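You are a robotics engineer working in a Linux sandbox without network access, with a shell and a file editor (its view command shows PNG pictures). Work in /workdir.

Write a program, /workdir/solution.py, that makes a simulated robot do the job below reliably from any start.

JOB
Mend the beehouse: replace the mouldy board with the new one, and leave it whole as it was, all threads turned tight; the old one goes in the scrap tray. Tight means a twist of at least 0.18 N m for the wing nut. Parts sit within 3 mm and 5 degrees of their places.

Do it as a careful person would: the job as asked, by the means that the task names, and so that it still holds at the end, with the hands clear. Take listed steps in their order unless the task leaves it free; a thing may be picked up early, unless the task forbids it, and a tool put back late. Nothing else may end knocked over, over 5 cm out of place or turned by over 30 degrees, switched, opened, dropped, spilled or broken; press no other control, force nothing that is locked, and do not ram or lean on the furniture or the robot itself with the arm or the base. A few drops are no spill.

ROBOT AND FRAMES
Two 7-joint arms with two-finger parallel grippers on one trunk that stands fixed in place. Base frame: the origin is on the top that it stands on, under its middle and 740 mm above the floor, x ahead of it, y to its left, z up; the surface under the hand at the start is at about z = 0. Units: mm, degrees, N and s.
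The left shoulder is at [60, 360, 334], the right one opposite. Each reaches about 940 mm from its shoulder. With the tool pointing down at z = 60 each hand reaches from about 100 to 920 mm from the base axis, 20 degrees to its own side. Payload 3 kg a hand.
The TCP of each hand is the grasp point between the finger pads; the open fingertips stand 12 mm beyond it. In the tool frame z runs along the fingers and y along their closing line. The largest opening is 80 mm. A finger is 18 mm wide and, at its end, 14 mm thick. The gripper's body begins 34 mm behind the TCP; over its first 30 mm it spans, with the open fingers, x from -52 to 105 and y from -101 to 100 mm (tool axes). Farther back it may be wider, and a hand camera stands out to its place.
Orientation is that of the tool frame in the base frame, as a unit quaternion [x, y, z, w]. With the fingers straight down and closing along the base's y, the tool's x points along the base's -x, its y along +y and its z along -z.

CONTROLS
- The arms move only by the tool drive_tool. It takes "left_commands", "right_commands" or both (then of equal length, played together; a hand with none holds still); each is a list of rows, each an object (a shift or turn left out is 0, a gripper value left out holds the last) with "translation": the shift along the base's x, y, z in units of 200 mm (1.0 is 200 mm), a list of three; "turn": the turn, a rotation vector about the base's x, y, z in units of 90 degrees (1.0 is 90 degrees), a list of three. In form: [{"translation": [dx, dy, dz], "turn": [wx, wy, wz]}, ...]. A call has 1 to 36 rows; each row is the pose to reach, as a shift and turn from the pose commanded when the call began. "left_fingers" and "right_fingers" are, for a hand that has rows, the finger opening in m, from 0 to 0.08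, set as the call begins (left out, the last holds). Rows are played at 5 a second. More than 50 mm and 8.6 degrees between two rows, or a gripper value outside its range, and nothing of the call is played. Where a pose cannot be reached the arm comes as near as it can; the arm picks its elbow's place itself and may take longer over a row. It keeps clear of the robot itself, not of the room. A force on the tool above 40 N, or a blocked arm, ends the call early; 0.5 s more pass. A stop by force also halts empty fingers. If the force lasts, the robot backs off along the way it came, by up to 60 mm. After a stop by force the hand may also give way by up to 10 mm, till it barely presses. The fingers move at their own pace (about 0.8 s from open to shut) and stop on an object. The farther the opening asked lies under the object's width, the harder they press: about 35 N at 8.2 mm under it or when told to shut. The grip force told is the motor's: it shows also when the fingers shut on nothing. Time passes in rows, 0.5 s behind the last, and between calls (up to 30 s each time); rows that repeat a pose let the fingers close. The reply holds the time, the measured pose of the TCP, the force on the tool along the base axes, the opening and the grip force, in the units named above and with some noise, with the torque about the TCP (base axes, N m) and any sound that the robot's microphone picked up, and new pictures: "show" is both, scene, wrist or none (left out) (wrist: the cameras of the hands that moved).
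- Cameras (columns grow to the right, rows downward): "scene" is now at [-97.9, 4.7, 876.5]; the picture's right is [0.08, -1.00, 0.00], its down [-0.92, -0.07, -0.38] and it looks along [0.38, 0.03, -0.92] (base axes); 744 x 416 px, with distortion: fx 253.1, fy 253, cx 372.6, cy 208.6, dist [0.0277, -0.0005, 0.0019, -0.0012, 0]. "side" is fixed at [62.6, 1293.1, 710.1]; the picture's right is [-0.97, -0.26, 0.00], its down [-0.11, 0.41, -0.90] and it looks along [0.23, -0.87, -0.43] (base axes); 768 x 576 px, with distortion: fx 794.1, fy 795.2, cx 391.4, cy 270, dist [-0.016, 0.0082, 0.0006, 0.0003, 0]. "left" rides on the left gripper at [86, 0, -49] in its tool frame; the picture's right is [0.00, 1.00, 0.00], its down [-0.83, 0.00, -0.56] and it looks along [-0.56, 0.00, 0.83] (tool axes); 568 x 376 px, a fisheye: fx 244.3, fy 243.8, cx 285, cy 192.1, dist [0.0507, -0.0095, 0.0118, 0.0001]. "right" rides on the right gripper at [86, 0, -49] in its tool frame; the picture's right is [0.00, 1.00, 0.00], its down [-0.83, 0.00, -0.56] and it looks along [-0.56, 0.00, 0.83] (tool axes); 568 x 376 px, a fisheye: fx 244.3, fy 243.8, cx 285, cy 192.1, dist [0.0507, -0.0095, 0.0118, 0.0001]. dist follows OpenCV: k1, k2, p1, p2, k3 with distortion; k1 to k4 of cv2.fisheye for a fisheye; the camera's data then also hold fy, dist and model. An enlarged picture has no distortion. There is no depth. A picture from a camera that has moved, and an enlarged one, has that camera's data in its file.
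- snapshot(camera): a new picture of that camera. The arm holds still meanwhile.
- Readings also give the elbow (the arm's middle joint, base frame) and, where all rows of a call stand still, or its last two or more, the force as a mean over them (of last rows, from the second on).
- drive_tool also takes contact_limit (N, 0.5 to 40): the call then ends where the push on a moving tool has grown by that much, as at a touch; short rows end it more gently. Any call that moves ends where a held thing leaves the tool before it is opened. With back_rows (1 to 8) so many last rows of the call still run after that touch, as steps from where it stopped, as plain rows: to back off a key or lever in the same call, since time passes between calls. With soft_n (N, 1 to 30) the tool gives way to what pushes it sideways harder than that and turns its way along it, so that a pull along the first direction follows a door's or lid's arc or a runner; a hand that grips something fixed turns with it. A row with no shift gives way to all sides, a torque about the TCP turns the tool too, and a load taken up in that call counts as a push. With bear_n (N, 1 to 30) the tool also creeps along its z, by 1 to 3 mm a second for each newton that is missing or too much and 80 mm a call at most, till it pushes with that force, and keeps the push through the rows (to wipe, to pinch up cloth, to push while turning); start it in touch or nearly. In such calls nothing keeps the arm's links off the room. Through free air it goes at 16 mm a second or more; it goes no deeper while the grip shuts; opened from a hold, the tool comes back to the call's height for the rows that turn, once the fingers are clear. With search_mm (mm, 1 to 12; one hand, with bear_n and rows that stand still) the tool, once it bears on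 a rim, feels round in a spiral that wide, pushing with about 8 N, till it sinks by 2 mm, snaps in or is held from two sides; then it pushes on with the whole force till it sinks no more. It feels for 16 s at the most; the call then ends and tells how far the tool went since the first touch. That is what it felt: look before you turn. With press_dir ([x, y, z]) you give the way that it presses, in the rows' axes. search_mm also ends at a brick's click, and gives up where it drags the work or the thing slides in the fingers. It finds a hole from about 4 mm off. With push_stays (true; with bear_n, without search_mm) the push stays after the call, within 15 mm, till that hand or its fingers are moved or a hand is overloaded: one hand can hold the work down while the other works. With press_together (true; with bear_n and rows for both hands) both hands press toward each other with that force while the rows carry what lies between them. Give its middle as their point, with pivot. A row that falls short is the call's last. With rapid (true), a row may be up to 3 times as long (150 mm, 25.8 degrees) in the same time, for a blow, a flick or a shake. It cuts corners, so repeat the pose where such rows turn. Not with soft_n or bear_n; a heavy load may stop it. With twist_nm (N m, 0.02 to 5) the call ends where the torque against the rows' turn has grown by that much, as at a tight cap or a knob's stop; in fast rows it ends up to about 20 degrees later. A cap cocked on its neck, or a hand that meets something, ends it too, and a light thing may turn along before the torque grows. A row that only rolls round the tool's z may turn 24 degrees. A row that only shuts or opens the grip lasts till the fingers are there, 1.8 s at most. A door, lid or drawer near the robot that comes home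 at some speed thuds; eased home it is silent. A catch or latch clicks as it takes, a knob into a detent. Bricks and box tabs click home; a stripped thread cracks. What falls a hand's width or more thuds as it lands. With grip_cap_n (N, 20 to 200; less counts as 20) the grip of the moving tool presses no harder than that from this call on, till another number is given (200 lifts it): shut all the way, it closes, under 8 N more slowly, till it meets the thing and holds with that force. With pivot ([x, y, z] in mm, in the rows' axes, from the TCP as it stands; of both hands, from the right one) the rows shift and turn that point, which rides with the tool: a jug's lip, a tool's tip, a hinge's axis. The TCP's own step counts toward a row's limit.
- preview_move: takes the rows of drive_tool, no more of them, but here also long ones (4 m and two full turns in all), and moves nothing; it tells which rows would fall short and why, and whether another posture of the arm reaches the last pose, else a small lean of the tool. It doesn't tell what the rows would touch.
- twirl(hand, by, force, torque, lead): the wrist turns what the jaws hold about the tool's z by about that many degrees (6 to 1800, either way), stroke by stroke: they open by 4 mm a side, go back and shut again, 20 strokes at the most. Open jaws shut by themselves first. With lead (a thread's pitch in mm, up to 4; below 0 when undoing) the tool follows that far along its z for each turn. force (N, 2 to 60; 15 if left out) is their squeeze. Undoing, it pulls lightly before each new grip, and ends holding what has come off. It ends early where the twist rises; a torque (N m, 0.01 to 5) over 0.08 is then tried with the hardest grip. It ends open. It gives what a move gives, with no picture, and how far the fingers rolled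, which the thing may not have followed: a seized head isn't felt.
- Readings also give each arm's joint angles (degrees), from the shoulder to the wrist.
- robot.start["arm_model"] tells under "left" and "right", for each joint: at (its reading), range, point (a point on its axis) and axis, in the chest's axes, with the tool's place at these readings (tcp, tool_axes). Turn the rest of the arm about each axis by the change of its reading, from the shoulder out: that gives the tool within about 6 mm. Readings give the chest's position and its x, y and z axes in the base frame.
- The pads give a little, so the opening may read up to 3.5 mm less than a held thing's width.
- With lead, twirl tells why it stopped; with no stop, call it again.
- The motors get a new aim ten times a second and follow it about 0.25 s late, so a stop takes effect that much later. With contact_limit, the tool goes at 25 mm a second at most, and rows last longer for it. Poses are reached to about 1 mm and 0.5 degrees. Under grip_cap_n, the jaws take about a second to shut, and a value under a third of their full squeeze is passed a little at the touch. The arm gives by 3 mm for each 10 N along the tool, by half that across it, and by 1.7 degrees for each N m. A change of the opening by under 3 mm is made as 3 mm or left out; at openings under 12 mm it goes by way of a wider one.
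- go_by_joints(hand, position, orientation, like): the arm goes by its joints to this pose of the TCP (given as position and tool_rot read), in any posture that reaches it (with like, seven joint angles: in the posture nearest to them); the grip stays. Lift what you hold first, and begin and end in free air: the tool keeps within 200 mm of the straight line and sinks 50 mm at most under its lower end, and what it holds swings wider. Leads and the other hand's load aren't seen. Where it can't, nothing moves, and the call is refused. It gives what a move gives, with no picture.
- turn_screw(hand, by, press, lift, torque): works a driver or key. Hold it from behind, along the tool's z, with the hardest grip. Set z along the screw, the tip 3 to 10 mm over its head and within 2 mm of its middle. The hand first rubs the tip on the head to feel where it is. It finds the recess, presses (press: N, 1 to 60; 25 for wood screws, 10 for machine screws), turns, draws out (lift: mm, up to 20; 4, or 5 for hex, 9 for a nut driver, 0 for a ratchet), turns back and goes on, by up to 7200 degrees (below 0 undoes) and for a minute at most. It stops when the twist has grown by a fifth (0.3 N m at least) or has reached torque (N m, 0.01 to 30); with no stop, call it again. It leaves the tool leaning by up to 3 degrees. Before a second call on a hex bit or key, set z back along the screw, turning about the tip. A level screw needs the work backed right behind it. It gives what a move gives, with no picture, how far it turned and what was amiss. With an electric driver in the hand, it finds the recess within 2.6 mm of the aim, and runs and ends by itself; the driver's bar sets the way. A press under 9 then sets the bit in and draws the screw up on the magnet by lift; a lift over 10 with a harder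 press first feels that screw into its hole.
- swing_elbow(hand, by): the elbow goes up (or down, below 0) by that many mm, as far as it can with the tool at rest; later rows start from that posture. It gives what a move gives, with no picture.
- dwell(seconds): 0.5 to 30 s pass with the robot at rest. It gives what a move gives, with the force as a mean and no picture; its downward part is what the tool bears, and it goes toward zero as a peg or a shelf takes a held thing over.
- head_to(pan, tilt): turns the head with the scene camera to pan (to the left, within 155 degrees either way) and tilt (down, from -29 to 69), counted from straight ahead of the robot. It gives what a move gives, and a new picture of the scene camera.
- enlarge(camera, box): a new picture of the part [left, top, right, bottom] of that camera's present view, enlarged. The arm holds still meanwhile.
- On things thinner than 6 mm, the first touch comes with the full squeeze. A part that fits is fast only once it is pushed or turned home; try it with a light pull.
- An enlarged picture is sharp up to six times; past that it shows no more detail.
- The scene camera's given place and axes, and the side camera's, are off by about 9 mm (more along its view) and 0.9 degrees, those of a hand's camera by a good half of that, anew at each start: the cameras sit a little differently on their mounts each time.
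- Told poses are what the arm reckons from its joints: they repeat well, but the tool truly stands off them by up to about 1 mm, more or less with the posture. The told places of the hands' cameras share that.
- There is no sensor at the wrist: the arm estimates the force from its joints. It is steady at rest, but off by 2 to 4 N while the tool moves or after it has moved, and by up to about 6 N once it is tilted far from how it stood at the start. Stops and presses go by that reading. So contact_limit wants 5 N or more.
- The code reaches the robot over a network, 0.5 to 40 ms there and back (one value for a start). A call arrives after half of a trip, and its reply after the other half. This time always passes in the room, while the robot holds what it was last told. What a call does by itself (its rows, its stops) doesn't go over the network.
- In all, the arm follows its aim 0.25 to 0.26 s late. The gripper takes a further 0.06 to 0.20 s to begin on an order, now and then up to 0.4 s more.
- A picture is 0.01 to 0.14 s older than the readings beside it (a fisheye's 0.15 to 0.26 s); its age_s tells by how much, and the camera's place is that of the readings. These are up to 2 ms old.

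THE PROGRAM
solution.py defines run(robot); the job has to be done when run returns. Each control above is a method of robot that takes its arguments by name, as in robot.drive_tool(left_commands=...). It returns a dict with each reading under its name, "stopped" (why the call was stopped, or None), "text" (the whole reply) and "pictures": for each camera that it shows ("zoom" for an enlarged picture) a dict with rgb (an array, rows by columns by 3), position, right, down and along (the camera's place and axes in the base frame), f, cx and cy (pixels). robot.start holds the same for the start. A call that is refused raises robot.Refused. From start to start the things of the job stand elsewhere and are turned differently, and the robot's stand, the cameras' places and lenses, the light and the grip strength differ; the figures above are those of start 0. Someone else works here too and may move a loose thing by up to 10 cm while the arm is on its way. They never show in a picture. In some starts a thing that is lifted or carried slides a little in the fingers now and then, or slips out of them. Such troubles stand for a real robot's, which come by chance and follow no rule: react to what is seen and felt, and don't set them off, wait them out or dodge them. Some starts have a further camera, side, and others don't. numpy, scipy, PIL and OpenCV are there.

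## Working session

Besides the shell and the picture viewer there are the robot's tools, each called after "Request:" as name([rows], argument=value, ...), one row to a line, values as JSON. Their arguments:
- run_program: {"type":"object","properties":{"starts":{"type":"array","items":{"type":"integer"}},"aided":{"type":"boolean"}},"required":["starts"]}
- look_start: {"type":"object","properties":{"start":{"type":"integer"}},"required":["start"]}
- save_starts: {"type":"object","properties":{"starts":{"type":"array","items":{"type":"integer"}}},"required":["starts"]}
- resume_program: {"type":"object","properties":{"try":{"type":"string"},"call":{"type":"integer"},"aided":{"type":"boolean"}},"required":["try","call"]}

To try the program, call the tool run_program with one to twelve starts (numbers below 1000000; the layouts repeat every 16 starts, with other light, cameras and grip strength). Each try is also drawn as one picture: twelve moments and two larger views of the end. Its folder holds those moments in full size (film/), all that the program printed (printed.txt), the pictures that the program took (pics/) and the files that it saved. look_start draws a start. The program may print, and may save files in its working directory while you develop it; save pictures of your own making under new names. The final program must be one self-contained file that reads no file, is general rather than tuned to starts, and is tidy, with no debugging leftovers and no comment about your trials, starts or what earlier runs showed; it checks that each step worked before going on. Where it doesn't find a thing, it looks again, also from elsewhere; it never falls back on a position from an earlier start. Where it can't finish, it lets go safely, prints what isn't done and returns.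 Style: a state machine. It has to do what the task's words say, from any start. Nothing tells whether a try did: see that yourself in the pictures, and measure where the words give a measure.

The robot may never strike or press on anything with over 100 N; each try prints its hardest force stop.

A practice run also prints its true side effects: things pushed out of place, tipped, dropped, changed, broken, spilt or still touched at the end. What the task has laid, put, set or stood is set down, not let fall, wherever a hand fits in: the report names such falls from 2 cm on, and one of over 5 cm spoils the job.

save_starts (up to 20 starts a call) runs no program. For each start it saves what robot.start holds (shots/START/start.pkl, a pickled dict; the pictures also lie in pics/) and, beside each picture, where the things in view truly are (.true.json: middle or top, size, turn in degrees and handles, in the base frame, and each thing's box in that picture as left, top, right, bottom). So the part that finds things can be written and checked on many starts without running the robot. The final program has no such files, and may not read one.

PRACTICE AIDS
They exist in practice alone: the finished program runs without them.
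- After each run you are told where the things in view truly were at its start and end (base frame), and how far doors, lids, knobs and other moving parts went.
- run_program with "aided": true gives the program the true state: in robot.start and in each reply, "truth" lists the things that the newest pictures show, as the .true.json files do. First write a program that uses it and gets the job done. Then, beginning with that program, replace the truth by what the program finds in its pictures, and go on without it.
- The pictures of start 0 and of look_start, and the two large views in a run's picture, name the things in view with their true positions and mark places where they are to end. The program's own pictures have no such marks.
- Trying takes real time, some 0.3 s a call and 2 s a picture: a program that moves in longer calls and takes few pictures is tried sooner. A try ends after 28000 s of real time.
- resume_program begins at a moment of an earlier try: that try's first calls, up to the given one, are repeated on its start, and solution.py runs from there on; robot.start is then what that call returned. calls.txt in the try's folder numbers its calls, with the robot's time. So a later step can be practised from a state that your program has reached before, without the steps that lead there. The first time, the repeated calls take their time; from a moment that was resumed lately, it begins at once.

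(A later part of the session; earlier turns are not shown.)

```bash
cd /workdir && cat src/c_things.py src/d_arms.py
```

```text
# ---------------------------------------------------------------- things
# A part's frame lies in the middle of its underside, with x along its length.

ROD_X, ROD_TOP, FOOT_TOP, TRAY_FLOOR = 45, 161, 22, 4


class Shape:
    """Visible edges, solid boxes, and the top face by whose colour the shape is sought."""

    def __init__(self, half, height, edges, blocks, face=None, border=8, upright=(), fingers=0):
        self.half, self.height, self.blocks, self.upright = half, height, blocks, upright
        self.fixed_edges = edges
        self.face, x, y = face or (flat(z=height), *half)
        self.inside = carry(self.face, grid(np.linspace(-.92, .92, 9) * x, np.linspace(-.88, .88, 5) * y, [0]))
        self.outside = carry(self.face, outline(x + border, y + border, 0, (x + y + 2 * border) / 10)[:, :3])
        self.claim = np.vstack([outline(*half, 0, 12)[:, :3], self.inside[::2] * (1, 1, 0),
                                grid(steps(20, 10), (-fingers, fingers), [0])])
        self.skin = np.vstack([carry(m, grid(*[np.linspace(-h, h, int(h / (5 + min(max(half), 200) / 25)) + 2) for h in size]))
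                               for m, size in blocks])

    def edges(self, eye):
        return np.vstack([self.fixed_edges] + [flanks(*cylinder, eye) for cylinder in self.upright])


def board_shape():
    """Four grooves run from the open end at -x to an end wall at +x."""
    sides = [((-75, y, 16), (67.5, y, 16)) for y in (7.3, 14.8, 18.2, 25.7)]
    ends = [((-75, a, 16), (-75, b, 16)) for a, b in ((0, 7.3), (14.8, 18.2), (25.7, 29))]
    ends += [((67.5, a, 16), (67.5, b, 16)) for a, b in ((7.3, 14.8), (18.2, 25.7))] + [((75, 0, 16), (75, 29, 16))]
    half = np.vstack([lines(sides, 12), lines([((-75, 29, 16), (75, 29, 16))], 6), lines(ends, 2)])
    edges = [mirrored(half, 1), mirrored(circle(ROD_X, 0, 16, 3.6, 16), 0), outline(75, 29, 0, 10)]
    return Shape((75, 29), 16, np.vstack(edges), [block(75, 29, (0, 16))], fingers=48)


def roof_shape():
    quarter = np.vstack([lines([((0, 12, 30), (88, 12, 30)), ((0, 46, 4), (88, 46, 4))], 6),
                         lines([((88, 0, 30), (88, 12, 30)), ((88, 16, 16.7), (88, 46, 4))], 3)])
    edges = [mirrored(mirrored(quarter, 0), 1), mirrored(circle(ROD_X, 0, 30, 3.6, 16), 0)]
    blocks = [block(88, 46, (0, 4)), block(88, 28, (0, 11)), block(88, 12, (0, 30))]
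    return Shape((88, 46), 30, np.vstack(edges), blocks, (flat(z=8), 88, 46), 10)


def nut_shape():
    profile = [(4.7, 10.4), (12, 20), (18, 20), (18, 10.5)]
    wing = [((a, 2, b), (c, 2, d)) for (a, b), (c, d) in zip(profile, profile[1:])]
    wing = np.vstack([mirrored(lines(wing, 2), 1), lines([((x, -2, 20), (x, 2, 20)) for x in (12, 18)], 1.3)])
    rim = circle(0, 0, 10.4, 7.4, 28)
    edges = [mirrored(wing, 0), rim[np.abs(rim[:, 1]) > 2.5], circle(0, 0, 10.4, 2.75, 16)]
    blocks = [block(5.2, 5.2, (0, 10), flat(yaw=yaw)) for yaw in (0, 45)] + [block(12, 2, (4, 11))]
    blocks += [block(x, 2, (10.5, 20)) for x in ((12, 18), (-18, -12))]
    return Shape((18, 7.5), 20, np.vstack(edges), blocks, (flat(z=11), 12, 4), 16, [(0, 7.4, 2, 9)], 36)


def foot_shape():
    rods = (-ROD_X, ROD_X)
    edges = [outline(95, 54.7, FOOT_TOP, 5, 3)] + [circle(x, 0, ROD_TOP, 1.5, 8) for x in rods]
    blocks = [block(95, 55, (0, FOOT_TOP))] + [block((x - 2, x + 2), 2, (FOOT_TOP, ROD_TOP)) for x in rods]
    return Shape((95, 55), FOOT_TOP, np.vstack(edges), blocks, upright=[(x, 3, 127, 157) for x in rods])


def tray_shape():
    walls = [block((s * 100, s * 104), 59, (0, 28)) for s in (1, -1)] + [block(104, (s * 55, s * 59), (0, 28)) for s in (1, -1)]
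    return Shape((104, 59), 28, outline(104, 59, 28, 5, 14), walls + [block(100, 55, (0, TRAY_FLOOR))],
                 (flat(z=24), 104, 59), 10)


def leaflet_shape():
    """A sheet that leans back towards +x, on its stand."""
    sheet = frame((-29, 0, 132.5), (0, -63, 0))
    blocks = [block(149, 210, (-4, 0), sheet), block((30, 97), 210, (0, 60)), block((30, 60), 210, (0, 200))]
    return Shape((97, 210), 265, carried(sheet, outline(148.5, 210, 0, 10)), blocks, (sheet, 148.5, 210), 14)


def trunk_shape():
    """The foot of the robot's pole and the bases of its arms."""
    bases = [block(x, y, (0, z), flat(y=side)) for side in (360, -360)
             for x, y, z in (((0, 132), 45, 140), ((-90, 108), 72, 140), ((-90, 80), 95, 20))]
    return Shape((200, 455), 140, None, bases + [block(45, 45, (0, 300))])


BOARD, ROOF, NUT, FOOT = board_shape(), roof_shape(), nut_shape(), foot_shape()
TRAY, LEAFLET, TRUNK = tray_shape(), leaflet_shape(), trunk_shape()

# Colours as log red/green, log blue/green and, where it tells, log brightness; all counted from the bench top's.
YELLOW, BRASS, TERRACOTTA = (-.03, -.68, 0), (.08, -.7, 0), (.34, -.16, 0)
BLACK, WHITE = (-.2, .19, -.7), (-.21, .15, .73)


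class Thing:
    """A thing and what carries it: the bench (None), another thing or an arm."""

    def __init__(self, name, shape, *colours, home=None):
        self.name, self.shape, self.colours, self.home = name, shape, list(colours), home
        self.carrier = self.offset = None

    @property
    def pose(self):
        return self.offset if self.carrier is None else self.carrier.pose @ self.offset

    def set(self, pose, carrier=None):
        self.carrier, self.offset = carrier, pose if carrier is None else inv(carrier.pose) @ pose

    def blocks(self):
        return moved(self.pose, self.shape.blocks)

    def skin(self):
        return carry(self.pose, self.shape.skin)

    def edges(self, eye):
        return carried(self.pose, self.shape.edges(carry(inv(self.pose), eye)))


def tints(view, bench):
    """Each pixel's colour, counted from the bench top's."""
    red, green, blue = np.moveaxis(view.logs, -1, 0)
    return np.stack([red - green, blue - green, view.logs.max(-1)], -1) - np.float32(bench)


def bench_colour(view):
    """The colour that most of the bench top in this view has."""
    uv = view.pixels(grid(steps(240, 15) + 380, steps(450, 15), [0]))
    colours = view.sample(tints(view, 0), uv[view.frames(uv)])
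    return np.median(colours[colours[:, 0] > np.median(colours[:, 0])], 0)


def likeness(view, bench, colours):
    """0 to 1 per pixel: how well it matches one of the colours."""
    tint, best = tints(view, bench), 0
    for *hue, light in colours:
        size = norm(hue)
        along, across = tint[..., :2] @ np.float32(hue) / size, tint[..., :2] @ np.float32([-hue[1], hue[0]]) / size
        match = np.clip((along / size - .35) / .3, 0, 1) * np.exp(-(across / (.08 + .27 * np.abs(along))) ** 4)
        if light:
            match *= np.clip(tint[..., 2] / light * 3 + .2, 0, 1)
        best = np.maximum(best, match)
    return best


def seek(view, match, shape, places, blocks, yaws=None):
    """The pose, at one of the places, where the shape's top face best covers the matching pixels; and its score."""
    middles = places + (0, 0, shape.face[2, 3])
    places = places[view.sample(cv2.blur(match, (5, 5)), view.pixels(middles)) > .3]
    places = places[view.sees(places + (0, 0, shape.face[2, 3]), blocks)]
    best = None, 0
    for yaw in np.arange(-90, 90, 5) if yaws is None else yaws:
        if len(places):
            uv = [view.pixels(carry(flat(yaw=yaw), points) + places[:, None]) for points in (shape.inside, shape.outside)]
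            inside, outside = ((view.sample(match, u) * view.frames(u)).mean(1) for u in uv)
            score = inside - outside
            if score.max() > best[1]:
                best = flat(*places[score.argmax()], yaw), score.max()
    return best


def align(view, edges, pose, reach, swing, blocks):
    """The slide and turn on the level, about `pose`, that lays the edges on the picture's; and the share met."""
    edges = edges[view.sees(edges[:, :3], blocks)]
    if len(edges) < 25:
        return np.eye(4), 0
    centre = frame(pose[:3, 3])
    local = carried(inv(centre), edges)
    pitch = norm(edges[:, :3] - view.eye, axis=1).min() / view.picture['f']
    step = max(1.6 * pitch, reach / 9)
    shifts = grid(steps(step * np.ceil(reach / step), step), steps(step * np.ceil(reach / step), step), [0])
    turn = np.degrees(1.5 * step / norm(local[:, :2], axis=1).max())
    yaws = steps(turn * np.ceil(swing / turn), turn)
    scores = np.array([view.support(carried(centre @ flat(yaw=yaw), local), shifts, 1.0) for yaw in yaws])
    row, column = np.unravel_index(scores.argmax(), scores.shape)
    start = centre @ flat(*shifts[column], yaws[row])
    x, share = fit_edges(lambda x: [(view, view.camera, carried(start @ flat(x[0], x[1], 0, x[2]), local))],
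                         (3, 3, 5), (3, 2, 2))
    return start @ flat(x[0], x[1], 0, x[2]) @ inv(centre), share


@cache
def hand_blocks(gap):
    """The gripper, its camera and its flange, in tool axes."""
    fingers = [block(10, np.sort(s * (gap / 2 + np.array(y))), z)
               for s in (1, -1) for y, z in (((0, 14), (-8, 12)), ((6, 21), (-18, -8)), ((4, 25), (-34, -18)))]
    return fingers + [block(18, 101, (-50, -34)), block(26, 103, (-100, -50)), block((-52, -26), 17, (-84, -44)),
                      block((66, 106), 24, (-70, -34)), block((55, 90), 14, (-95, -66)), block((26, 60), 14, (-110, -82)),
                      block(46, 46, (-170, -100))]


def own_blocks(view):
    """What of the hand stands in its camera's way."""
    return moved(view.tool, hand_blocks(view.gap)[:8])


def fit_in_hand(view, shape, pose, reach):
    """The pose of a held part that may have slid or tipped between the pads; and the share of edges met."""
    def edges_at(placed):
        edges = carried(placed, shape.edges(carry(inv(placed), view.eye)))
        return edges[view.sees(edges[:, :3], own_blocks(view) + moved(placed, shape.blocks))]

    best = pose, -1
    shifts = grid(steps(reach, .75), [0], steps(reach, .75)) @ view.tool[:3, :3].T
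    for tip in steps(reach, 1):
        tipped = view.tool @ frame(turn=(0, tip, 0)) @ inv(view.tool) @ pose
        edges = edges_at(tipped)
        if len(edges) >= 20:
            scores = view.support(edges, shifts, 1.5)
            if scores.max() > best[1]:
                best = frame(shifts[scores.argmax()]) @ tipped, scores.max()
    if best[1] < 0:
        return pose, 0
    local = carried(inv(view.tool), edges_at(best[0]))
    x, share = fit_edges(lambda x: [(view, view.camera, carried(view.tool @ nudge(x), local))],
                         (2, .5, 2, .2, 2, .2), (4, 3, 2))
    return view.tool @ nudge(x) @ inv(view.tool) @ best[0], share


def closed_end(view, pose, blocks):
    """Above 0 where the board's end wall lies at its +x end: only at the open end do grooves break the top face."""
    contrast = []
    for end in (-1, 1):
        along = end * np.array([69.5, 71, 72.5])
        groove, rib = (carry(pose, grid(along, across, [16])) for across in ((-22, -11, 11, 22), (-3, -1, 1, 3)))
        seen = view.sees(groove, blocks) & view.sees(rib, blocks)
        if seen.sum() < 5:
            return 0
        groove, rib = (view.sample(view.logs, view.pixels(points[seen])) for points in (groove, rib))
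        contrast.append(np.median(norm(groove - rib, axis=1)))
    return contrast[0] - contrast[1]


def rib_colours(view, bench, pose, blocks):
    """The colours along a board's middle rib."""
    points = grid(steps(70, 2), steps(5, 2.5), [16])
    points = carry(pose, points[np.abs(np.abs(points[:, 0]) - ROD_X) > 6])
    return view.sample(tints(view, bench), view.pixels(points[view.sees(points, blocks)]))
# ---------------------------------------------------------------- arms


class Mishap(Exception):
    """A step has gone wrong in a way that a fresh look may mend. `lost` is a thing that has to be found anew."""

    def __init__(self, what, lost=None):
        super().__init__(what)
        self.lost = lost


class Arm:
    """Moves one hand along poses and keeps its readings."""

    NEAR, FAR = 212, 706  # the distances from shoulder to wrist that the elbow can make

    def __init__(self, robot, side, rest):
        self.robot, self.side, self.rest = robot, side, rest
        self.sign = 1 if side == 'left' else -1
        self.shoulder = np.array([60, 360 * self.sign, 334])
        self.mount = self.held = None
        self.read(robot.start)
        self.aim = self.pose

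    def read(self, reply):
        place, turn, self.gap, torque = (reply[f'{self.side}_{key}'] for key in ('position', 'tool_rot', 'finger_gap', 'torque'))
        self.pose, self.twist = frame(place, Rotation.from_quat(turn).as_rotvec(degrees=True)), torque[2]

    def wrist(self, pose):
        back = carry(pose, (0, 0, -207))
        inward = self.shoulder - back
        inward -= pose[:3, 2] * (inward @ pose[:3, 2])
        return back + 88 * inward / norm(inward)

    def span(self, pose):
        return norm(self.wrist(pose) - self.shoulder)

    def bearing(self, pose):
        return np.degrees(np.arctan2(pose[1, 3] - self.shoulder[1], pose[0, 3] - self.shoulder[0]))

    def roll(self, pose):
        """The tool's heading, counted from the middle of the last joint's range."""
        return wrap(heading(pose) - self.bearing(pose) + 45 * self.sign)

    def reaches(self, pose, spare=0):
        return self.NEAR + spare <= self.span(pose) <= self.FAR - spare and abs(self.roll(pose)) < 140

    def in_reach(self, pose, spare=4):
        """The pose, leant about the TCP just so far that the arm spans it."""
        across, centre = flat(yaw=self.bearing(pose))[:3, 1], frame(pose[:3, 3])
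        for _ in range(45):
            span = self.span(pose)
            if self.NEAR + spare <= span <= self.FAR - spare:
                break
            pose = centre @ frame(turn=across * (1 if span < self.FAR / 2 else -1)) @ inv(centre) @ pose
        return pose

    def midway(self, goal, height):
        """A pose half way to the goal, drawn in towards the shoulder."""
        bearing, roll = ((angle(self.aim) + angle(goal)) / 2 for angle in (self.bearing, self.roll))
        return flat(*self.shoulder[:2], height, bearing) @ grip(430, 0, 0, roll - 45 * self.sign)

    def blocks(self, pose, gap, laden):
        """The hand and the wrist; if laden, also what the hand holds."""
        blocks = moved(pose, hand_blocks(gap)) + [block((-60, 134), 60, (-55, 60), flat(*self.wrist(pose), self.bearing(pose)))]
        return blocks + (moved(pose @ self.held.offset, self.held.shape.blocks) if laden and self.held else [])

    def path(self, *poses, pace=45, turn=8):
        """Rows from the present aim through the poses. They go round the shoulder, and the wrist stays in its range."""
        rows, pivot = [], frame(self.shoulder)
        for start, goal in zip((self.aim, *poses), poses):
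            swing = wrap(self.bearing(goal) - self.bearing(start))
            yaw = swing + self.roll(goal) - self.roll(start)
            tilt = turn_of(inv(start) @ flat(yaw=-yaw) @ goal)
            a, b = start[:3, 3] - self.shoulder, carry(flat(yaw=-swing), goal[:3, 3] - self.shoulder)
            length = np.hypot(norm(b - a), np.radians(swing) * max(norm(a[:2]), norm(b[:2])))
            count = int(max(1, np.ceil(length / pace), np.ceil(np.hypot(yaw, norm(tilt)) / turn)))
            for share in np.arange(1, count + 1) / count:
                rows.append(flat(yaw=yaw * share) @ start @ frame(turn=tilt * share))
                rows[-1][:3, 3] = carry(pivot @ flat(yaw=swing * share), a + share * (b - a))
        return rows

    def commands(self, rows):
        commands, last = [], np.zeros(3)
        for row in rows:
            turn = turn_of(row @ inv(self.aim))
            last = min(turn, turn * (1 - 360 / (norm(turn) + 1e-9)), key=lambda way: norm(way - last))
            commands.append({'translation': ((row - self.aim)[:3, 3] / 200).tolist(), 'turn': (last / 90).tolist()})
        return {f'{self.side}_commands': commands}

    def can(self, rows):
        rows = rows[::-(len(rows) // 37 + 1)][::-1]
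        return 'fall short' not in self.robot.preview_move(**self.commands(rows))['text']

    def play(self, rows, gap=None, **limits):
        """Plays the rows; False where one of the given limits has ended them."""
        fingers = {} if gap is None else {f'{self.side}_fingers': gap / 1000}
        for first in range(0, len(rows), 36):
            part = rows[first:first + 36]
            reply = self.robot.drive_tool(**self.commands(part), **fingers, **limits)
            self.read(reply)
            stopped = reply['stopped']
            if not stopped and ('bear_n' in limits or close(self.pose, part[-1], 5, 4)):
                self.aim = self.pose if 'bear_n' in limits else part[-1]
                continue
            self.aim = self.pose
            if stopped and 'asked' in stopped:
                return False
            raise Mishap(f'the {self.side} hand was ' + (stopped or 'left short of its aim'))
        return True

    def move(self, *poses, gap=None, settle=2, **pace):
        """Sets the fingers, then goes through the poses and comes to rest."""
        rows = [self.aim] * (gap is not None) + self.path(*poses, **pace)
        self.play(rows + rows[-1:] * settle, gap)

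    def feel(self, goal, force):
        """Goes slowly to the goal or to a touch. Returns how far the goal still is."""
        self.play(self.path(goal, pace=5), contact_limit=force)
        return differ(self.aim, goal)[0]

    def look(self, box=None):
        """A picture from the hand at rest. The next move starts from where the hand truly is."""
        reply = self.robot.enlarge(camera=self.side, box=box) if box else self.robot.snapshot(camera=self.side)
        view = View(next(iter(reply['pictures'].values())), self.pose[:3, 3], self.gap, CAMERA if self.mount is None else self.mount)
        self.pose = self.aim = view.tool
        return view
```

```bash
cd /workdir && cat src/e_bench.py
```

```text
# ---------------------------------------------------------------- the bench

BOARDS, NUT_SEAT, NUT_START = 6, 148, 154.5
WALL, BENCH_END = 715, -395  # the working room ends here, ahead and to the right
SPOTS = grid(np.arange(150, WALL, 15), np.arange(BENCH_END, 340, 15), [0])


class Bench:
    """What stands on the bench, kept up to date from pictures."""

    def __init__(self):
        self.house, self.trunk = Thing('beehouse', FOOT), Thing('robot', TRUNK)
        self.tray, self.leaflet = Thing('scrap tray', TRAY, BLACK), Thing('leaflet', LEAFLET, WHITE)
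        self.new = Thing('new board', BOARD, YELLOW)
        self.boards = [Thing(f'board {n + 1}', BOARD, home=flat(z=FOOT_TOP + 16 * n)) for n in range(BOARDS)]
        self.roof = Thing('roof', ROOF, TERRACOTTA, home=flat(z=FOOT_TOP + 16 * BOARDS))
        self.nuts = [Thing(f'{name} wing nut', NUT, BRASS, home=flat(x, 0, NUT_START))
                     for name, x in (('near', -ROD_X), ('far', ROD_X))]
        self.trunk.set(flat())
        for part in self.boards + [self.roof]:
            part.carrier, part.offset = self.house, part.home
        for nut in self.nuts:
            nut.carrier, nut.offset = self.house, at_height(nut.home, NUT_SEAT)
        self.colour, self.bare, self.reserved = None, np.zeros(len(SPOTS), bool), {}

    def things(self, but=()):
        """The things whose place is known."""
        things = [self.trunk, self.leaflet, self.tray, self.house, self.new, self.roof] + self.boards + self.nuts
        return [thing for thing in things if thing not in but and thing.offset is not None
                and (thing.carrier is not self.house or self.house.offset is not None)]

    def stack(self):
        return [part for part in self.boards + [self.new, self.roof] if part.carrier is self.house]

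    def top(self):
        """The uppermost of the parts that are stacked on the rods."""
        return max(self.stack(), key=lambda part: part.offset[2, 3], default=self.house)

    def screens(self, view, but=()):
        """All that may hide something in this view."""
        return own_blocks(view) + [box for thing in self.things(but) for box in thing.blocks()]

    def note_bare(self, view):
        """Marks the spots at which the view shows bare bench top."""
        if self.colour is None:
            self.colour = bench_colour(view)
        tint = np.abs(view.sample(cv2.medianBlur(tints(view, self.colour), 5), view.pixels(SPOTS)))
        self.bare |= view.sees(SPOTS, self.screens(view)) & (tint < (.14, .14, .6)).all(1)

    def track(self, view, thing, reach=8):
        """Corrects the pose of a thing that lies about where it was; False if it isn't there."""
        parts = [thing, self.top()] if thing is self.house else [thing]
        edges = np.vstack([part.edges(view.eye) for part in parts])
        shift, share = align(view, edges, thing.pose, reach, 90 if thing.shape is NUT else 6, self.screens(view))
        face = carry(shift @ parts[-1].pose, parts[-1].shape.inside)
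        face = face[view.sees(face, self.screens(view, [parts[-1]]))]
        if len(face) > 8 and parts[-1].colours:
            share *= view.sample(likeness(view, self.colour, parts[-1].colours), view.pixels(face)).mean() > .25
        if share < .5:
            return False
        thing.set(shift @ thing.pose, thing.carrier)
        if thing.shape is BOARD and closed_end(view, thing.pose, self.screens(view)) < -.2:
            thing.set(thing.pose @ flat(yaw=180), thing.carrier)
        return True

    def spot(self, view, thing):
        """Finds the thing in the view: where it was, or else wherever its colour shows."""
        if thing.offset is not None and self.track(view, thing):
            return True
        sought = self.top() if thing is self.house else thing
        rise = sought.offset[2, 3] if thing is self.house else 0
        step = {NUT: 3, LEAFLET: 12}.get(sought.shape, 6)
        places = grid(steps(360, step) + 360, steps(720, step), [rise])
        own = [thing] + [part for part in self.things() if part.carrier is thing]
        pose, score = seek(view, likeness(view, self.colour, sought.colours), sought.shape, places,
                           self.screens(view, own), steps(45, 3) if thing is self.leaflet else None)
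        if score < .4:
            return False
        before = thing.carrier, thing.offset
        if thing.offset is not None and abs(wrap(heading(pose) - heading(thing.pose))) > 90:
            pose = pose @ flat(yaw=180)
        if self.in_tray(pose, thing):
            thing.set(at_height(pose, TRAY_FLOOR), self.tray)
        else:
            thing.set(at_height(pose, 0))
        if self.track(view, thing, 2 * step):
            return True
        thing.carrier, thing.offset = before
        return False

    def in_tray(self, pose, thing):
        if thing is self.tray or self.tray.offset is None:
            return False
        return (np.abs(carry(inv(self.tray.pose), pose[:3, 3])[:2]) < TRAY.half).all()

    def on_rod(self, view, place):
        """The place, shifted to the tip of the rod that the view shows there."""
        foot, eye = frame((*place[:2, 3], 0)), view.eye - place[:3, 3]
        edges = np.vstack([circle(0, 0, ROD_TOP, 1.65, 16), flanks(0, 3, NUT_SEAT + 1, ROD_TOP - 4, eye, .7)])
        shift, share = align(view, carried(foot, edges), foot, 3, 0, own_blocks(view))
        return frame((shift @ foot - foot)[:3, 3] * (share > .6)) @ place

    def sits(self, view, part):
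        """Whether the view shows the part lying flat at its place on the rods."""
        home = self.house.pose @ part.offset
        pose, share = fit_in_hand(view, part.shape, home, 6)
        return share > .55 and close(pose, home, 2.5, 2)

    def examine(self, view, board):
        """Learns a stacked board's colour and which way it faces. True if it is blotched with mould."""
        if closed_end(view, board.pose, self.screens(view)) < 0:
            board.offset = board.home = board.offset @ flat(yaw=180)
        colours = rib_colours(view, self.colour, board.pose, self.screens(view))
        mouldy = np.ptp(np.percentile(colours[:, 1], (25, 75))) > .19
        board.colours = [YELLOW, BLACK] if mouldy else [(*np.median(colours[:, :2], 0), 0)]
        return mouldy

    def clearances(self, arm, poses, gap, but=(), laden=True):
        """For each pose of the arm's tool, the room that is left to the things, the wall and the bench top."""
        points = np.vstack([thing.skin() for thing in self.things([arm.held, *but])])
        rooms = []
        for pose in poses:
            blocks = arm.blocks(pose, gap, laden)
            near = points[norm(points - carry(pose, (0, 0, -100)), axis=1) < 260]
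            extents = np.array([np.abs(middle[:3, :3]) @ half * (1, 0, -1) + middle[:3, 3] for middle, half in blocks])
            rooms.append(min(distance(blocks, near).min(initial=WALL - extents[:, 0].max()), extents[6:10, 2].min()))
        return np.array(rooms)

    def room(self, shape, pose, but=()):
        """How far a shape at this pose, and the fingers that hold it, would be from the things, seen from above."""
        points = np.vstack([thing.skin() for thing in self.things(but)])
        return cKDTree(points[:, :2]).query(carry(pose, shape.claim)[:, :2])[0].min()

    def free_places(self, part, arms, margin, avoid=()):
        """Poses on the bare bench with this margin round the part and the fingers; those that waste least room first."""
        poses = {thing: thing.pose for thing in self.things([part])}
        claims = [carry(pose, thing.shape.claim) for thing, pose in [*poses.items(), *self.reserved.items()] if thing is not part]
        points = np.vstack([thing.skin() for thing in poses] + claims)
        crowd, tall, spots = cKDTree(points[:, :2]), cKDTree(points[points[:, 2] > 40, :2]), SPOTS[:, :2]
        usable = (crowd.query(spots)[0] > part.shape.half[1] + margin) & (tall.query(spots)[0] > 60)
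        for arm in arms:
            usable &= np.abs(norm(spots - arm.shoulder[:2], axis=1) - 525) < 250
        for thing in avoid:
            usable &= norm(spots - thing.pose[:2, 3], axis=1) > 300
        spots = spots[usable]
        cost = norm(spots - part.pose[:2, 3], axis=1) / 20
        places = []
        for yaw in range(0, 180, 15):
            covered = spots[:, None] + carry(flat(yaw=yaw), part.shape.claim)[:, :2]
            edge = np.minimum(WALL - covered[..., 0], covered[..., 1] - BENCH_END + margin)
            room = np.minimum(crowd.query(covered, distance_upper_bound=150)[0], np.minimum(edge, 150))
            fits = room.min(1) > margin
            bare = self.bare[cKDTree(SPOTS[:, :2]).query(covered[fits])[1]].mean(1)
            costs = (cost + room.mean(1))[fits] + 300 * np.maximum(.9 - bare, 0)
            places += [(c, *spot, 0, yaw) for c, spot in zip(costs, spots[fits])]
        return (flat(*place[1:]) for place in sorted(places))
```

```bash
cd /workdir && cat src/f_hands.py
```

```text
# ---------------------------------------------------------------- handling

CRUISE, HOVER, MARGINS = 230, 45, (30, 22, 14)

# For each shape: the tool's pose on it, the opening with which to come and go, and the opening while it is held.
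# A board is held off its middle, so that the rods pass on either side of the hand's body.
HOLDS = {BOARD: (grip(-12.7, 0, 14), 69, 57.4), ROOF: (grip(0, 0, 32), 60, 23.5), NUT: (grip(0, 0, 14), 46, 13.4)}
ODD_HOLDS = [grip(along, 0, 14 + lean / 10, 0, lean) for lean in (0, 12, 24, 34) for along in (-12.7, 15, -40, 40)]


class Hands:
    """Looking, taking and setting down, with one arm at work and the other at rest."""

    def __init__(self, robot, bench):
        self.bench = bench
        self.right = Arm(robot, 'right', grip(300, -600, 520))
        self.left = Arm(robot, 'left', grip(300, 620, 550))
        self.lookouts = {self.right: grip(330, -200, 330, 0, 20), self.left: grip(330, 480, 400, 0, 20)}

    def use(self, arm):
        other = self.left if arm is self.right else self.right
        if not close(other.aim, other.rest, 10, 5):
            self.travel(other, other.rest)
        if arm.mount is None:
            self.calibrate(arm)

    def calibrate(self, arm):
        """Finds from the hand's own fingers where its camera sits."""
        for yaw in (0, 25, -25):
            self.travel(arm, flat(*self.lookouts[arm][:3, 3], yaw) @ grip(lean=20), 80)
            mount, share = mount_from_fingers(arm.look([90, 230, 480, 376]))
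            if share > .75:
                arm.mount = mount
                return
        raise Mishap(f'the {arm.side} camera does not show the fingers clearly')

    def route(self, arm, goal, gap, then=()):
        """Rows to the goal, straight or over the things, whichever leaves more room; None if there is no way."""
        up, down = ([arm.in_reach(at_height(pose, CRUISE))] * bool(pose[2, 3] < CRUISE) for pose in (arm.aim, goal))
        ways = []
        for poses in ([goal], up + down + [goal], up + [arm.midway(goal, CRUISE + 20)] + down + [goal]):
            rooms = self.bench.clearances(arm, arm.path(*poses, pace=14), gap)
            if rooms.min() > 1:
                ways.append((np.square(np.maximum(28 - rooms, 0)).sum() + len(rooms), poses))
        for _, poses in sorted(ways, key=lambda way: way[0]):
            if arm.can(arm.path(*poses, *then)):
                return arm.path(*poses) + [goal] * 2

    def travel(self, arm, goal, gap=None):
        rows = self.route(arm, goal, arm.gap if gap is None else gap)
        if not rows:
            raise Mishap(f'the {arm.side} hand has no free way')
        arm.play(rows, gap)

    def suits(self, arm, goal, gap, but=(), spare=0):
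        """Whether the hand can come down to the goal from above."""
        if not arm.reaches(goal, spare):
            return False
        descent = [arm.in_reach(raised(goal, rise), 0) for rise in (0, HOVER / 2, HOVER)]
        return self.bench.clearances(arm, descent, gap, but, laden=False).min() > (1.5 if goal[2, 3] > 40 else 8 + spare / 2)

    def plan(self, arm, goals, gap, but=()):
        """The first goal that the arm can get to, and the rows that bring it above that goal."""
        for goal in islice((goal for goal in goals if self.suits(arm, goal, gap, but)), 30):
            self.use(arm)
            rows = self.route(arm, arm.in_reach(raised(goal, HOVER)), gap, [goal])
            if rows:
                return goal, rows
        return None, None

    def grips(self, arm, part, pose, odd=False):
        """Tool poses for holding a part, the handiest first: a stacked part so that the camera faces away from the robot."""
        def effort(turned):
            if part.shape is NUT or odd or part.home is None:
                return abs(arm.roll(pose @ turned))
            return abs(heading(self.bench.house.pose @ part.home @ turned))

        for hold in ODD_HOLDS if odd and part.shape is BOARD else HOLDS[part.shape][:1]:
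            yield from (pose @ turned for turned in sorted((hold, flat(yaw=180) @ hold), key=effort))

    def plan_grip(self, arm, part, odd=False):
        return self.plan(arm, self.grips(arm, part, part.pose, odd), HOLDS[part.shape][1], [part])

    def find(self, thing):
        """Looks for a thing from one place after another, first from above its last place."""
        views = [(self.right, grip(260, 0, 400)), (self.left, self.lookouts[self.left]),
                 (self.right, self.lookouts[self.right]), (self.right, grip(330, 130, 380, 180)),
                 (self.right, grip(400, 220, 340, 0, 20)), (self.right, grip(520, -220, 340, 0, 20)),
                 (self.left, grip(400, 560, 340, -140))]
        if thing.offset is not None:
            x, y = thing.pose[:2, 3]
            arm = self.left if y > 300 else self.right
            above = flat(x, y, 330, arm.bearing(thing.pose)) @ grip(50, 0, 0, 0, 10)
            views.insert(0, (arm, arm.in_reach(above)))
        for arm, pose in views:
            self.use(arm)
            rows = self.route(arm, pose, 80)
            if rows:
                arm.play(rows, 80)
                view = arm.look()
                self.bench.note_bare(view)
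                if self.bench.spot(view, thing):
                    return view
        raise Mishap(f'the {thing.name} is not to be found')

    def view_house(self):
        """A look from close beside the house, which shows its rods and its top part."""
        arm, house = self.right, self.bench.house
        self.use(arm)
        yaw = 180 * (abs(wrap(heading(house.pose))) > 90)
        self.travel(arm, house.pose @ flat(yaw=yaw) @ grip(-12.7, -55, CRUISE - 20), 80)
        view = arm.look()
        if not self.bench.spot(view, house):
            raise Mishap('the beehouse is not as it should be', house)
        return view

    def approach(self, arm, part, odd=False):
        """Brings the open hand above the part and looks at it there. Returns the pose in which to grip it."""
        on_rods = part.carrier is self.bench.house and part.shape is not NUT
        for _ in range(4):
            goal, rows = self.plan_grip(arm, part, odd)
            if not rows:
                raise Mishap(f'the {arm.side} hand cannot get at the {part.name}', part)
            arm.play(rows, HOLDS[part.shape][1])
            hold, seen = inv(part.pose) @ goal, self.bench.house if on_rods else part
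            if not self.bench.spot(arm.look(), seen):
                raise Mishap(f'the {part.name} is not where it was', seen)
            for yaw in (0, 180):
                if close(part.pose @ flat(yaw=yaw) @ hold, goal, 6, 5):
                    return part.pose @ flat(yaw=yaw) @ hold
        raise Mishap(f'the {part.name} is seen somewhere else each time', part)

    def seize(self, arm, part, odd=False):
        """Shuts the fingers on a part, without lifting it."""
        goal = self.approach(arm, part, odd)
        arm.move(arm.in_reach(raised(goal, 22), 0), pace=12, settle=0)
        if arm.feel(goal, 10) > 1.5 and arm.feel(goal, 10) > 1.5:
            raise Mishap(f'something is in the way at the {part.name}', part)
        arm.move(gap=0, settle=1)
        if abs(arm.gap - HOLDS[part.shape][2]) > 3:
            raise Mishap(f'the fingers did not shut on the {part.name}', part)

    def lift(self, arm, part):
        """Lifts a seized part clear of the bench, or of the rods."""
        rise = ROD_TOP + 22 - part.pose[2, 3] if part.carrier is self.bench.house else HOVER
        part.carrier, part.offset, arm.held = arm, inv(arm.aim) @ part.pose, part
        arm.move(arm.in_reach(raised(arm.aim, rise)), pace=8)
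        self.check_hold(arm)

    def take(self, arm, part, odd=False):
        self.seize(arm, part, odd)
        self.lift(arm, part)

    def check_hold(self, arm):
        """Looks how the held part now lies between the fingers."""
        part, view = arm.held, arm.look()
        if abs(arm.gap - HOLDS[part.shape][2]) < 4:
            if part.shape is NUT:
                return view
            for reach in (7, 16):
                pose, share = fit_in_hand(view, part.shape, part.pose, reach)
                if share > .55:
                    part.set(pose, arm)
                    return view
        raise Mishap(f'the {part.name} has slipped')

    def let_go(self, arm, part, rise):
        arm.held = None
        arm.move(arm.in_reach(raised(arm.aim, rise)), gap=HOLDS[part.shape][1], pace=15)
        return arm.look()

    def lower(self, arm, place):
        """Lowers the held part until it touches. Returns how far above the place it then is."""
        part = arm.held
        goal = arm.in_reach(raised(place, -6) @ inv(part.offset), 0)
        for _ in range(2):
            height = arm.feel(goal, 7) - 6
            if height < 2.5:
                break
        return height

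    def set_down(self, arm, places, carrier=None):
        """Sets the held part down at the first of the places that suits, on the bench or in the tray."""
        part, but = arm.held, [carrier]
        for _ in range(4):
            places_now = [carrier.pose @ place for place in places] if carrier else places
            goals = (place @ inv(part.offset) for place in places_now)
            goal, rows = self.plan(arm, map(arm.in_reach, goals) if carrier else goals, arm.gap, but)
            if not rows:
                raise Mishap(f'there is no place for the {part.name}')
            arm.play(rows)
            place = goal @ part.offset
            view = self.check_hold(arm)
            if not carrier:
                break
            before = carrier.pose
            if not self.bench.track(view, carrier):
                raise Mishap(f'the {carrier.name} is not where it was', carrier)
            if close(before, carrier.pose, 4, 3):
                break
        place = flat(*place[:2, 3], TRAY_FLOOR if carrier else 0, heading(place))
        arm.move(arm.in_reach(raised(place, 14) @ inv(part.offset), 0), pace=12, settle=0)
        if self.lower(arm, place) > 9:
            raise Mishap(f'something lies under the {part.name}')
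        part.set(place, carrier)
        if not self.bench.spot(self.let_go(arm, part, HOVER), part):
            raise Mishap(f'the {part.name} does not lie where it was put', part)

    def places(self, arm, part, margin):
        """Where this arm may lay a part so that the right hand can take it again, not in the way of the new board."""
        new = self.bench.new
        stuck = new is not part and new.carrier is None and not self.takes(self.right, new, new.pose)
        for place in self.bench.free_places(part, {arm, self.right}, margin, [new] * stuck):
            if self.takes(self.right, part, place) and (arm is self.right or self.takes(arm, part, place, True)):
                yield place

    def reserve(self, parts):
        """Shares out the bench among parts that will be laid aside, with as wide a margin as all of them can have."""
        for margin in MARGINS:
            reserved = self.bench.reserved = {}
            for part in parts:
                for place in islice(self.places(self.left if part is self.bench.new else self.right, part, margin), 1):
                    reserved[part] = place
            if len(reserved) == len(parts):
                return

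    def park(self, arm):
        """Lays the held part aside: at its reserved place if that is still free, else at any other."""
        bench, part = self.bench, arm.held

        def choices():
            if part in bench.reserved and bench.room(part.shape, bench.reserved[part], [part]) > 10:
                yield bench.reserved[part]
            for margin in MARGINS:
                yield from islice(self.places(arm, part, margin), 0, 40, 4)
            bench.reserved.clear()
            yield from self.places(arm, part, MARGINS[-1])

        def turns(place):
            return sorted((place, place @ flat(yaw=180)), key=lambda pose: abs(arm.roll(pose @ inv(part.offset))))

        self.set_down(arm, (pose for place in choices() for pose in turns(place)))
        bench.reserved.pop(part, None)

    def takes(self, arm, part, pose, odd=False):
        """Whether the hand could take the part, with ease, if it lay at this pose."""
        other = self.left if arm is self.right else self.right
        return any(apart(goal, frame(other.shoulder)) > 225 and arm.reaches(raised(goal, HOVER), 15)
                   and self.suits(arm, goal, HOLDS[part.shape][1], [part], 15)
                   for goal in self.grips(arm, part, pose, odd))

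    def pass_on(self, part):
        """Where the right hand can't hold a part as it should, takes it anyhow and lays it anew. True if it now can."""
        if self.plan_grip(self.right, part)[1]:
            return True
        for arm in (self.left, self.right):
            if self.plan_grip(arm, part, True)[1]:
                self.take(arm, part, True)
                self.park(arm)
                return True
        return False

    def thread(self):
        """Lowers the part in the right hand over the rods to its place. False if it has to be gripped anew first."""
        arm, bench = self.right, self.bench
        part, house = arm.held, bench.house

        def over(place, y=0):
            return at_height(flat(y=y) @ place, ROD_TOP + (20 if y else 9)) @ inv(part.offset)

        for attempt in range(4):
            turns = range(0, 360, 30) if part.shape is NUT else (0,)
            home = min((part.home @ flat(yaw=yaw) for yaw in turns), key=lambda home: abs(heading(over(house.pose @ home))))
            self.travel(arm, over(house.pose @ home, -30 if part.shape is NUT else -80))
            if not bench.spot(self.check_hold(arm), house):
                raise Mishap('the beehouse is not where it was', house)
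            place = house.pose @ home
            self.travel(arm, raised(over(place), 15))
            view = self.check_hold(arm)
            if part.shape is NUT:
                place = bench.on_rod(view, place)
            if not self.suits(arm, place @ inv(part.offset), arm.gap, bench.stack()):
                return False
            arm.move(over(place), pace=6)
            height = self.lower(arm, place)
            if height < min(9, ROD_TOP - 2.5 - place[2, 3]):
                part.set(place, house)
                view = self.let_go(arm, part, HOVER)
                if not (bench.track(view, part) if part.shape is NUT else bench.track(view, house) and bench.sits(view, part)):
                    raise Mishap(f'the {part.name} does not sit on the rods', part)
                return True
            arm.move(raised(over(place), 12), pace=8)
        return False

    def drag(self, part):
        """Draws a part that no hand can grip into the open, with the shut fingertips on its top."""
        bench, top = self.bench, part.shape.height + 12
        least = min(bench.room(part.shape, part.pose, [part]) - 2, 12)
        touches = [(arm, arm.in_reach(part.pose @ grip(*np.multiply(part.shape.half, spot), top, yaw), 12))
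                   for arm in (self.right, self.left) for yaw in range(0, 360, 20)
                   for spot in ((.7, 0), (-.7, 0), (.7, .5), (.7, -.5), (-.7, .5), (-.7, -.5))]
        touches = [(arm, goal) for arm, goal in touches if goal[2, 2] < -.8 and self.suits(arm, goal, 0, [part])]
        touches.sort(key=lambda touch: (touch[1][2, 2].round(1), abs(touch[0].roll(touch[1]))))
        for shift in sorted(grid(steps(210, 30), steps(210, 30), [0]), key=norm):
            way = [frame(shift * share) for share in np.linspace(.2, 1, 5)]
            end = way[-1] @ part.pose
            if norm(shift) < 55 or end[0, 3] < 150 or min(bench.room(part.shape, step @ part.pose, [part]) for step in way) < least:
                continue
            if not (self.takes(self.right, part, end) or self.takes(self.left, part, end, True)):
                continue
            for arm in (self.right, self.left):
                goals = (goal for hand, goal in touches if hand is arm and shift @ (goal - part.pose)[:3, 3] > 0
                         and all(self.suits(arm, step @ goal, 0, [part]) for step in way))
                goal, rows = self.plan(arm, goals, 0, [part])
                if rows and arm.can(rows + [goal] + [step @ goal for step in way]):
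                    return self.draw(arm, part, goal, rows, shift)
        raise Mishap(f'no hand can get at the {part.name}', part)

    def draw(self, arm, part, goal, rows, shift):
        before = part.pose
        arm.play(rows, 0)
        if not self.bench.spot(arm.look(), part):
            raise Mishap(f'the {part.name} is not where it was', part)
        if apart(before, part.pose) > 8:
            return
        arm.move(raised(goal, 14), pace=12, settle=0)
        if arm.feel(raised(goal, -8), 6) > 2:
            pressed = raised(arm.aim, -1.8)
            arm.move(pressed, frame(shift) @ pressed, pace=2.5)
            part.set(frame(shift) @ part.pose)
        arm.move(arm.in_reach(raised(arm.aim, 60)), pace=15)
        self.find(part)
```

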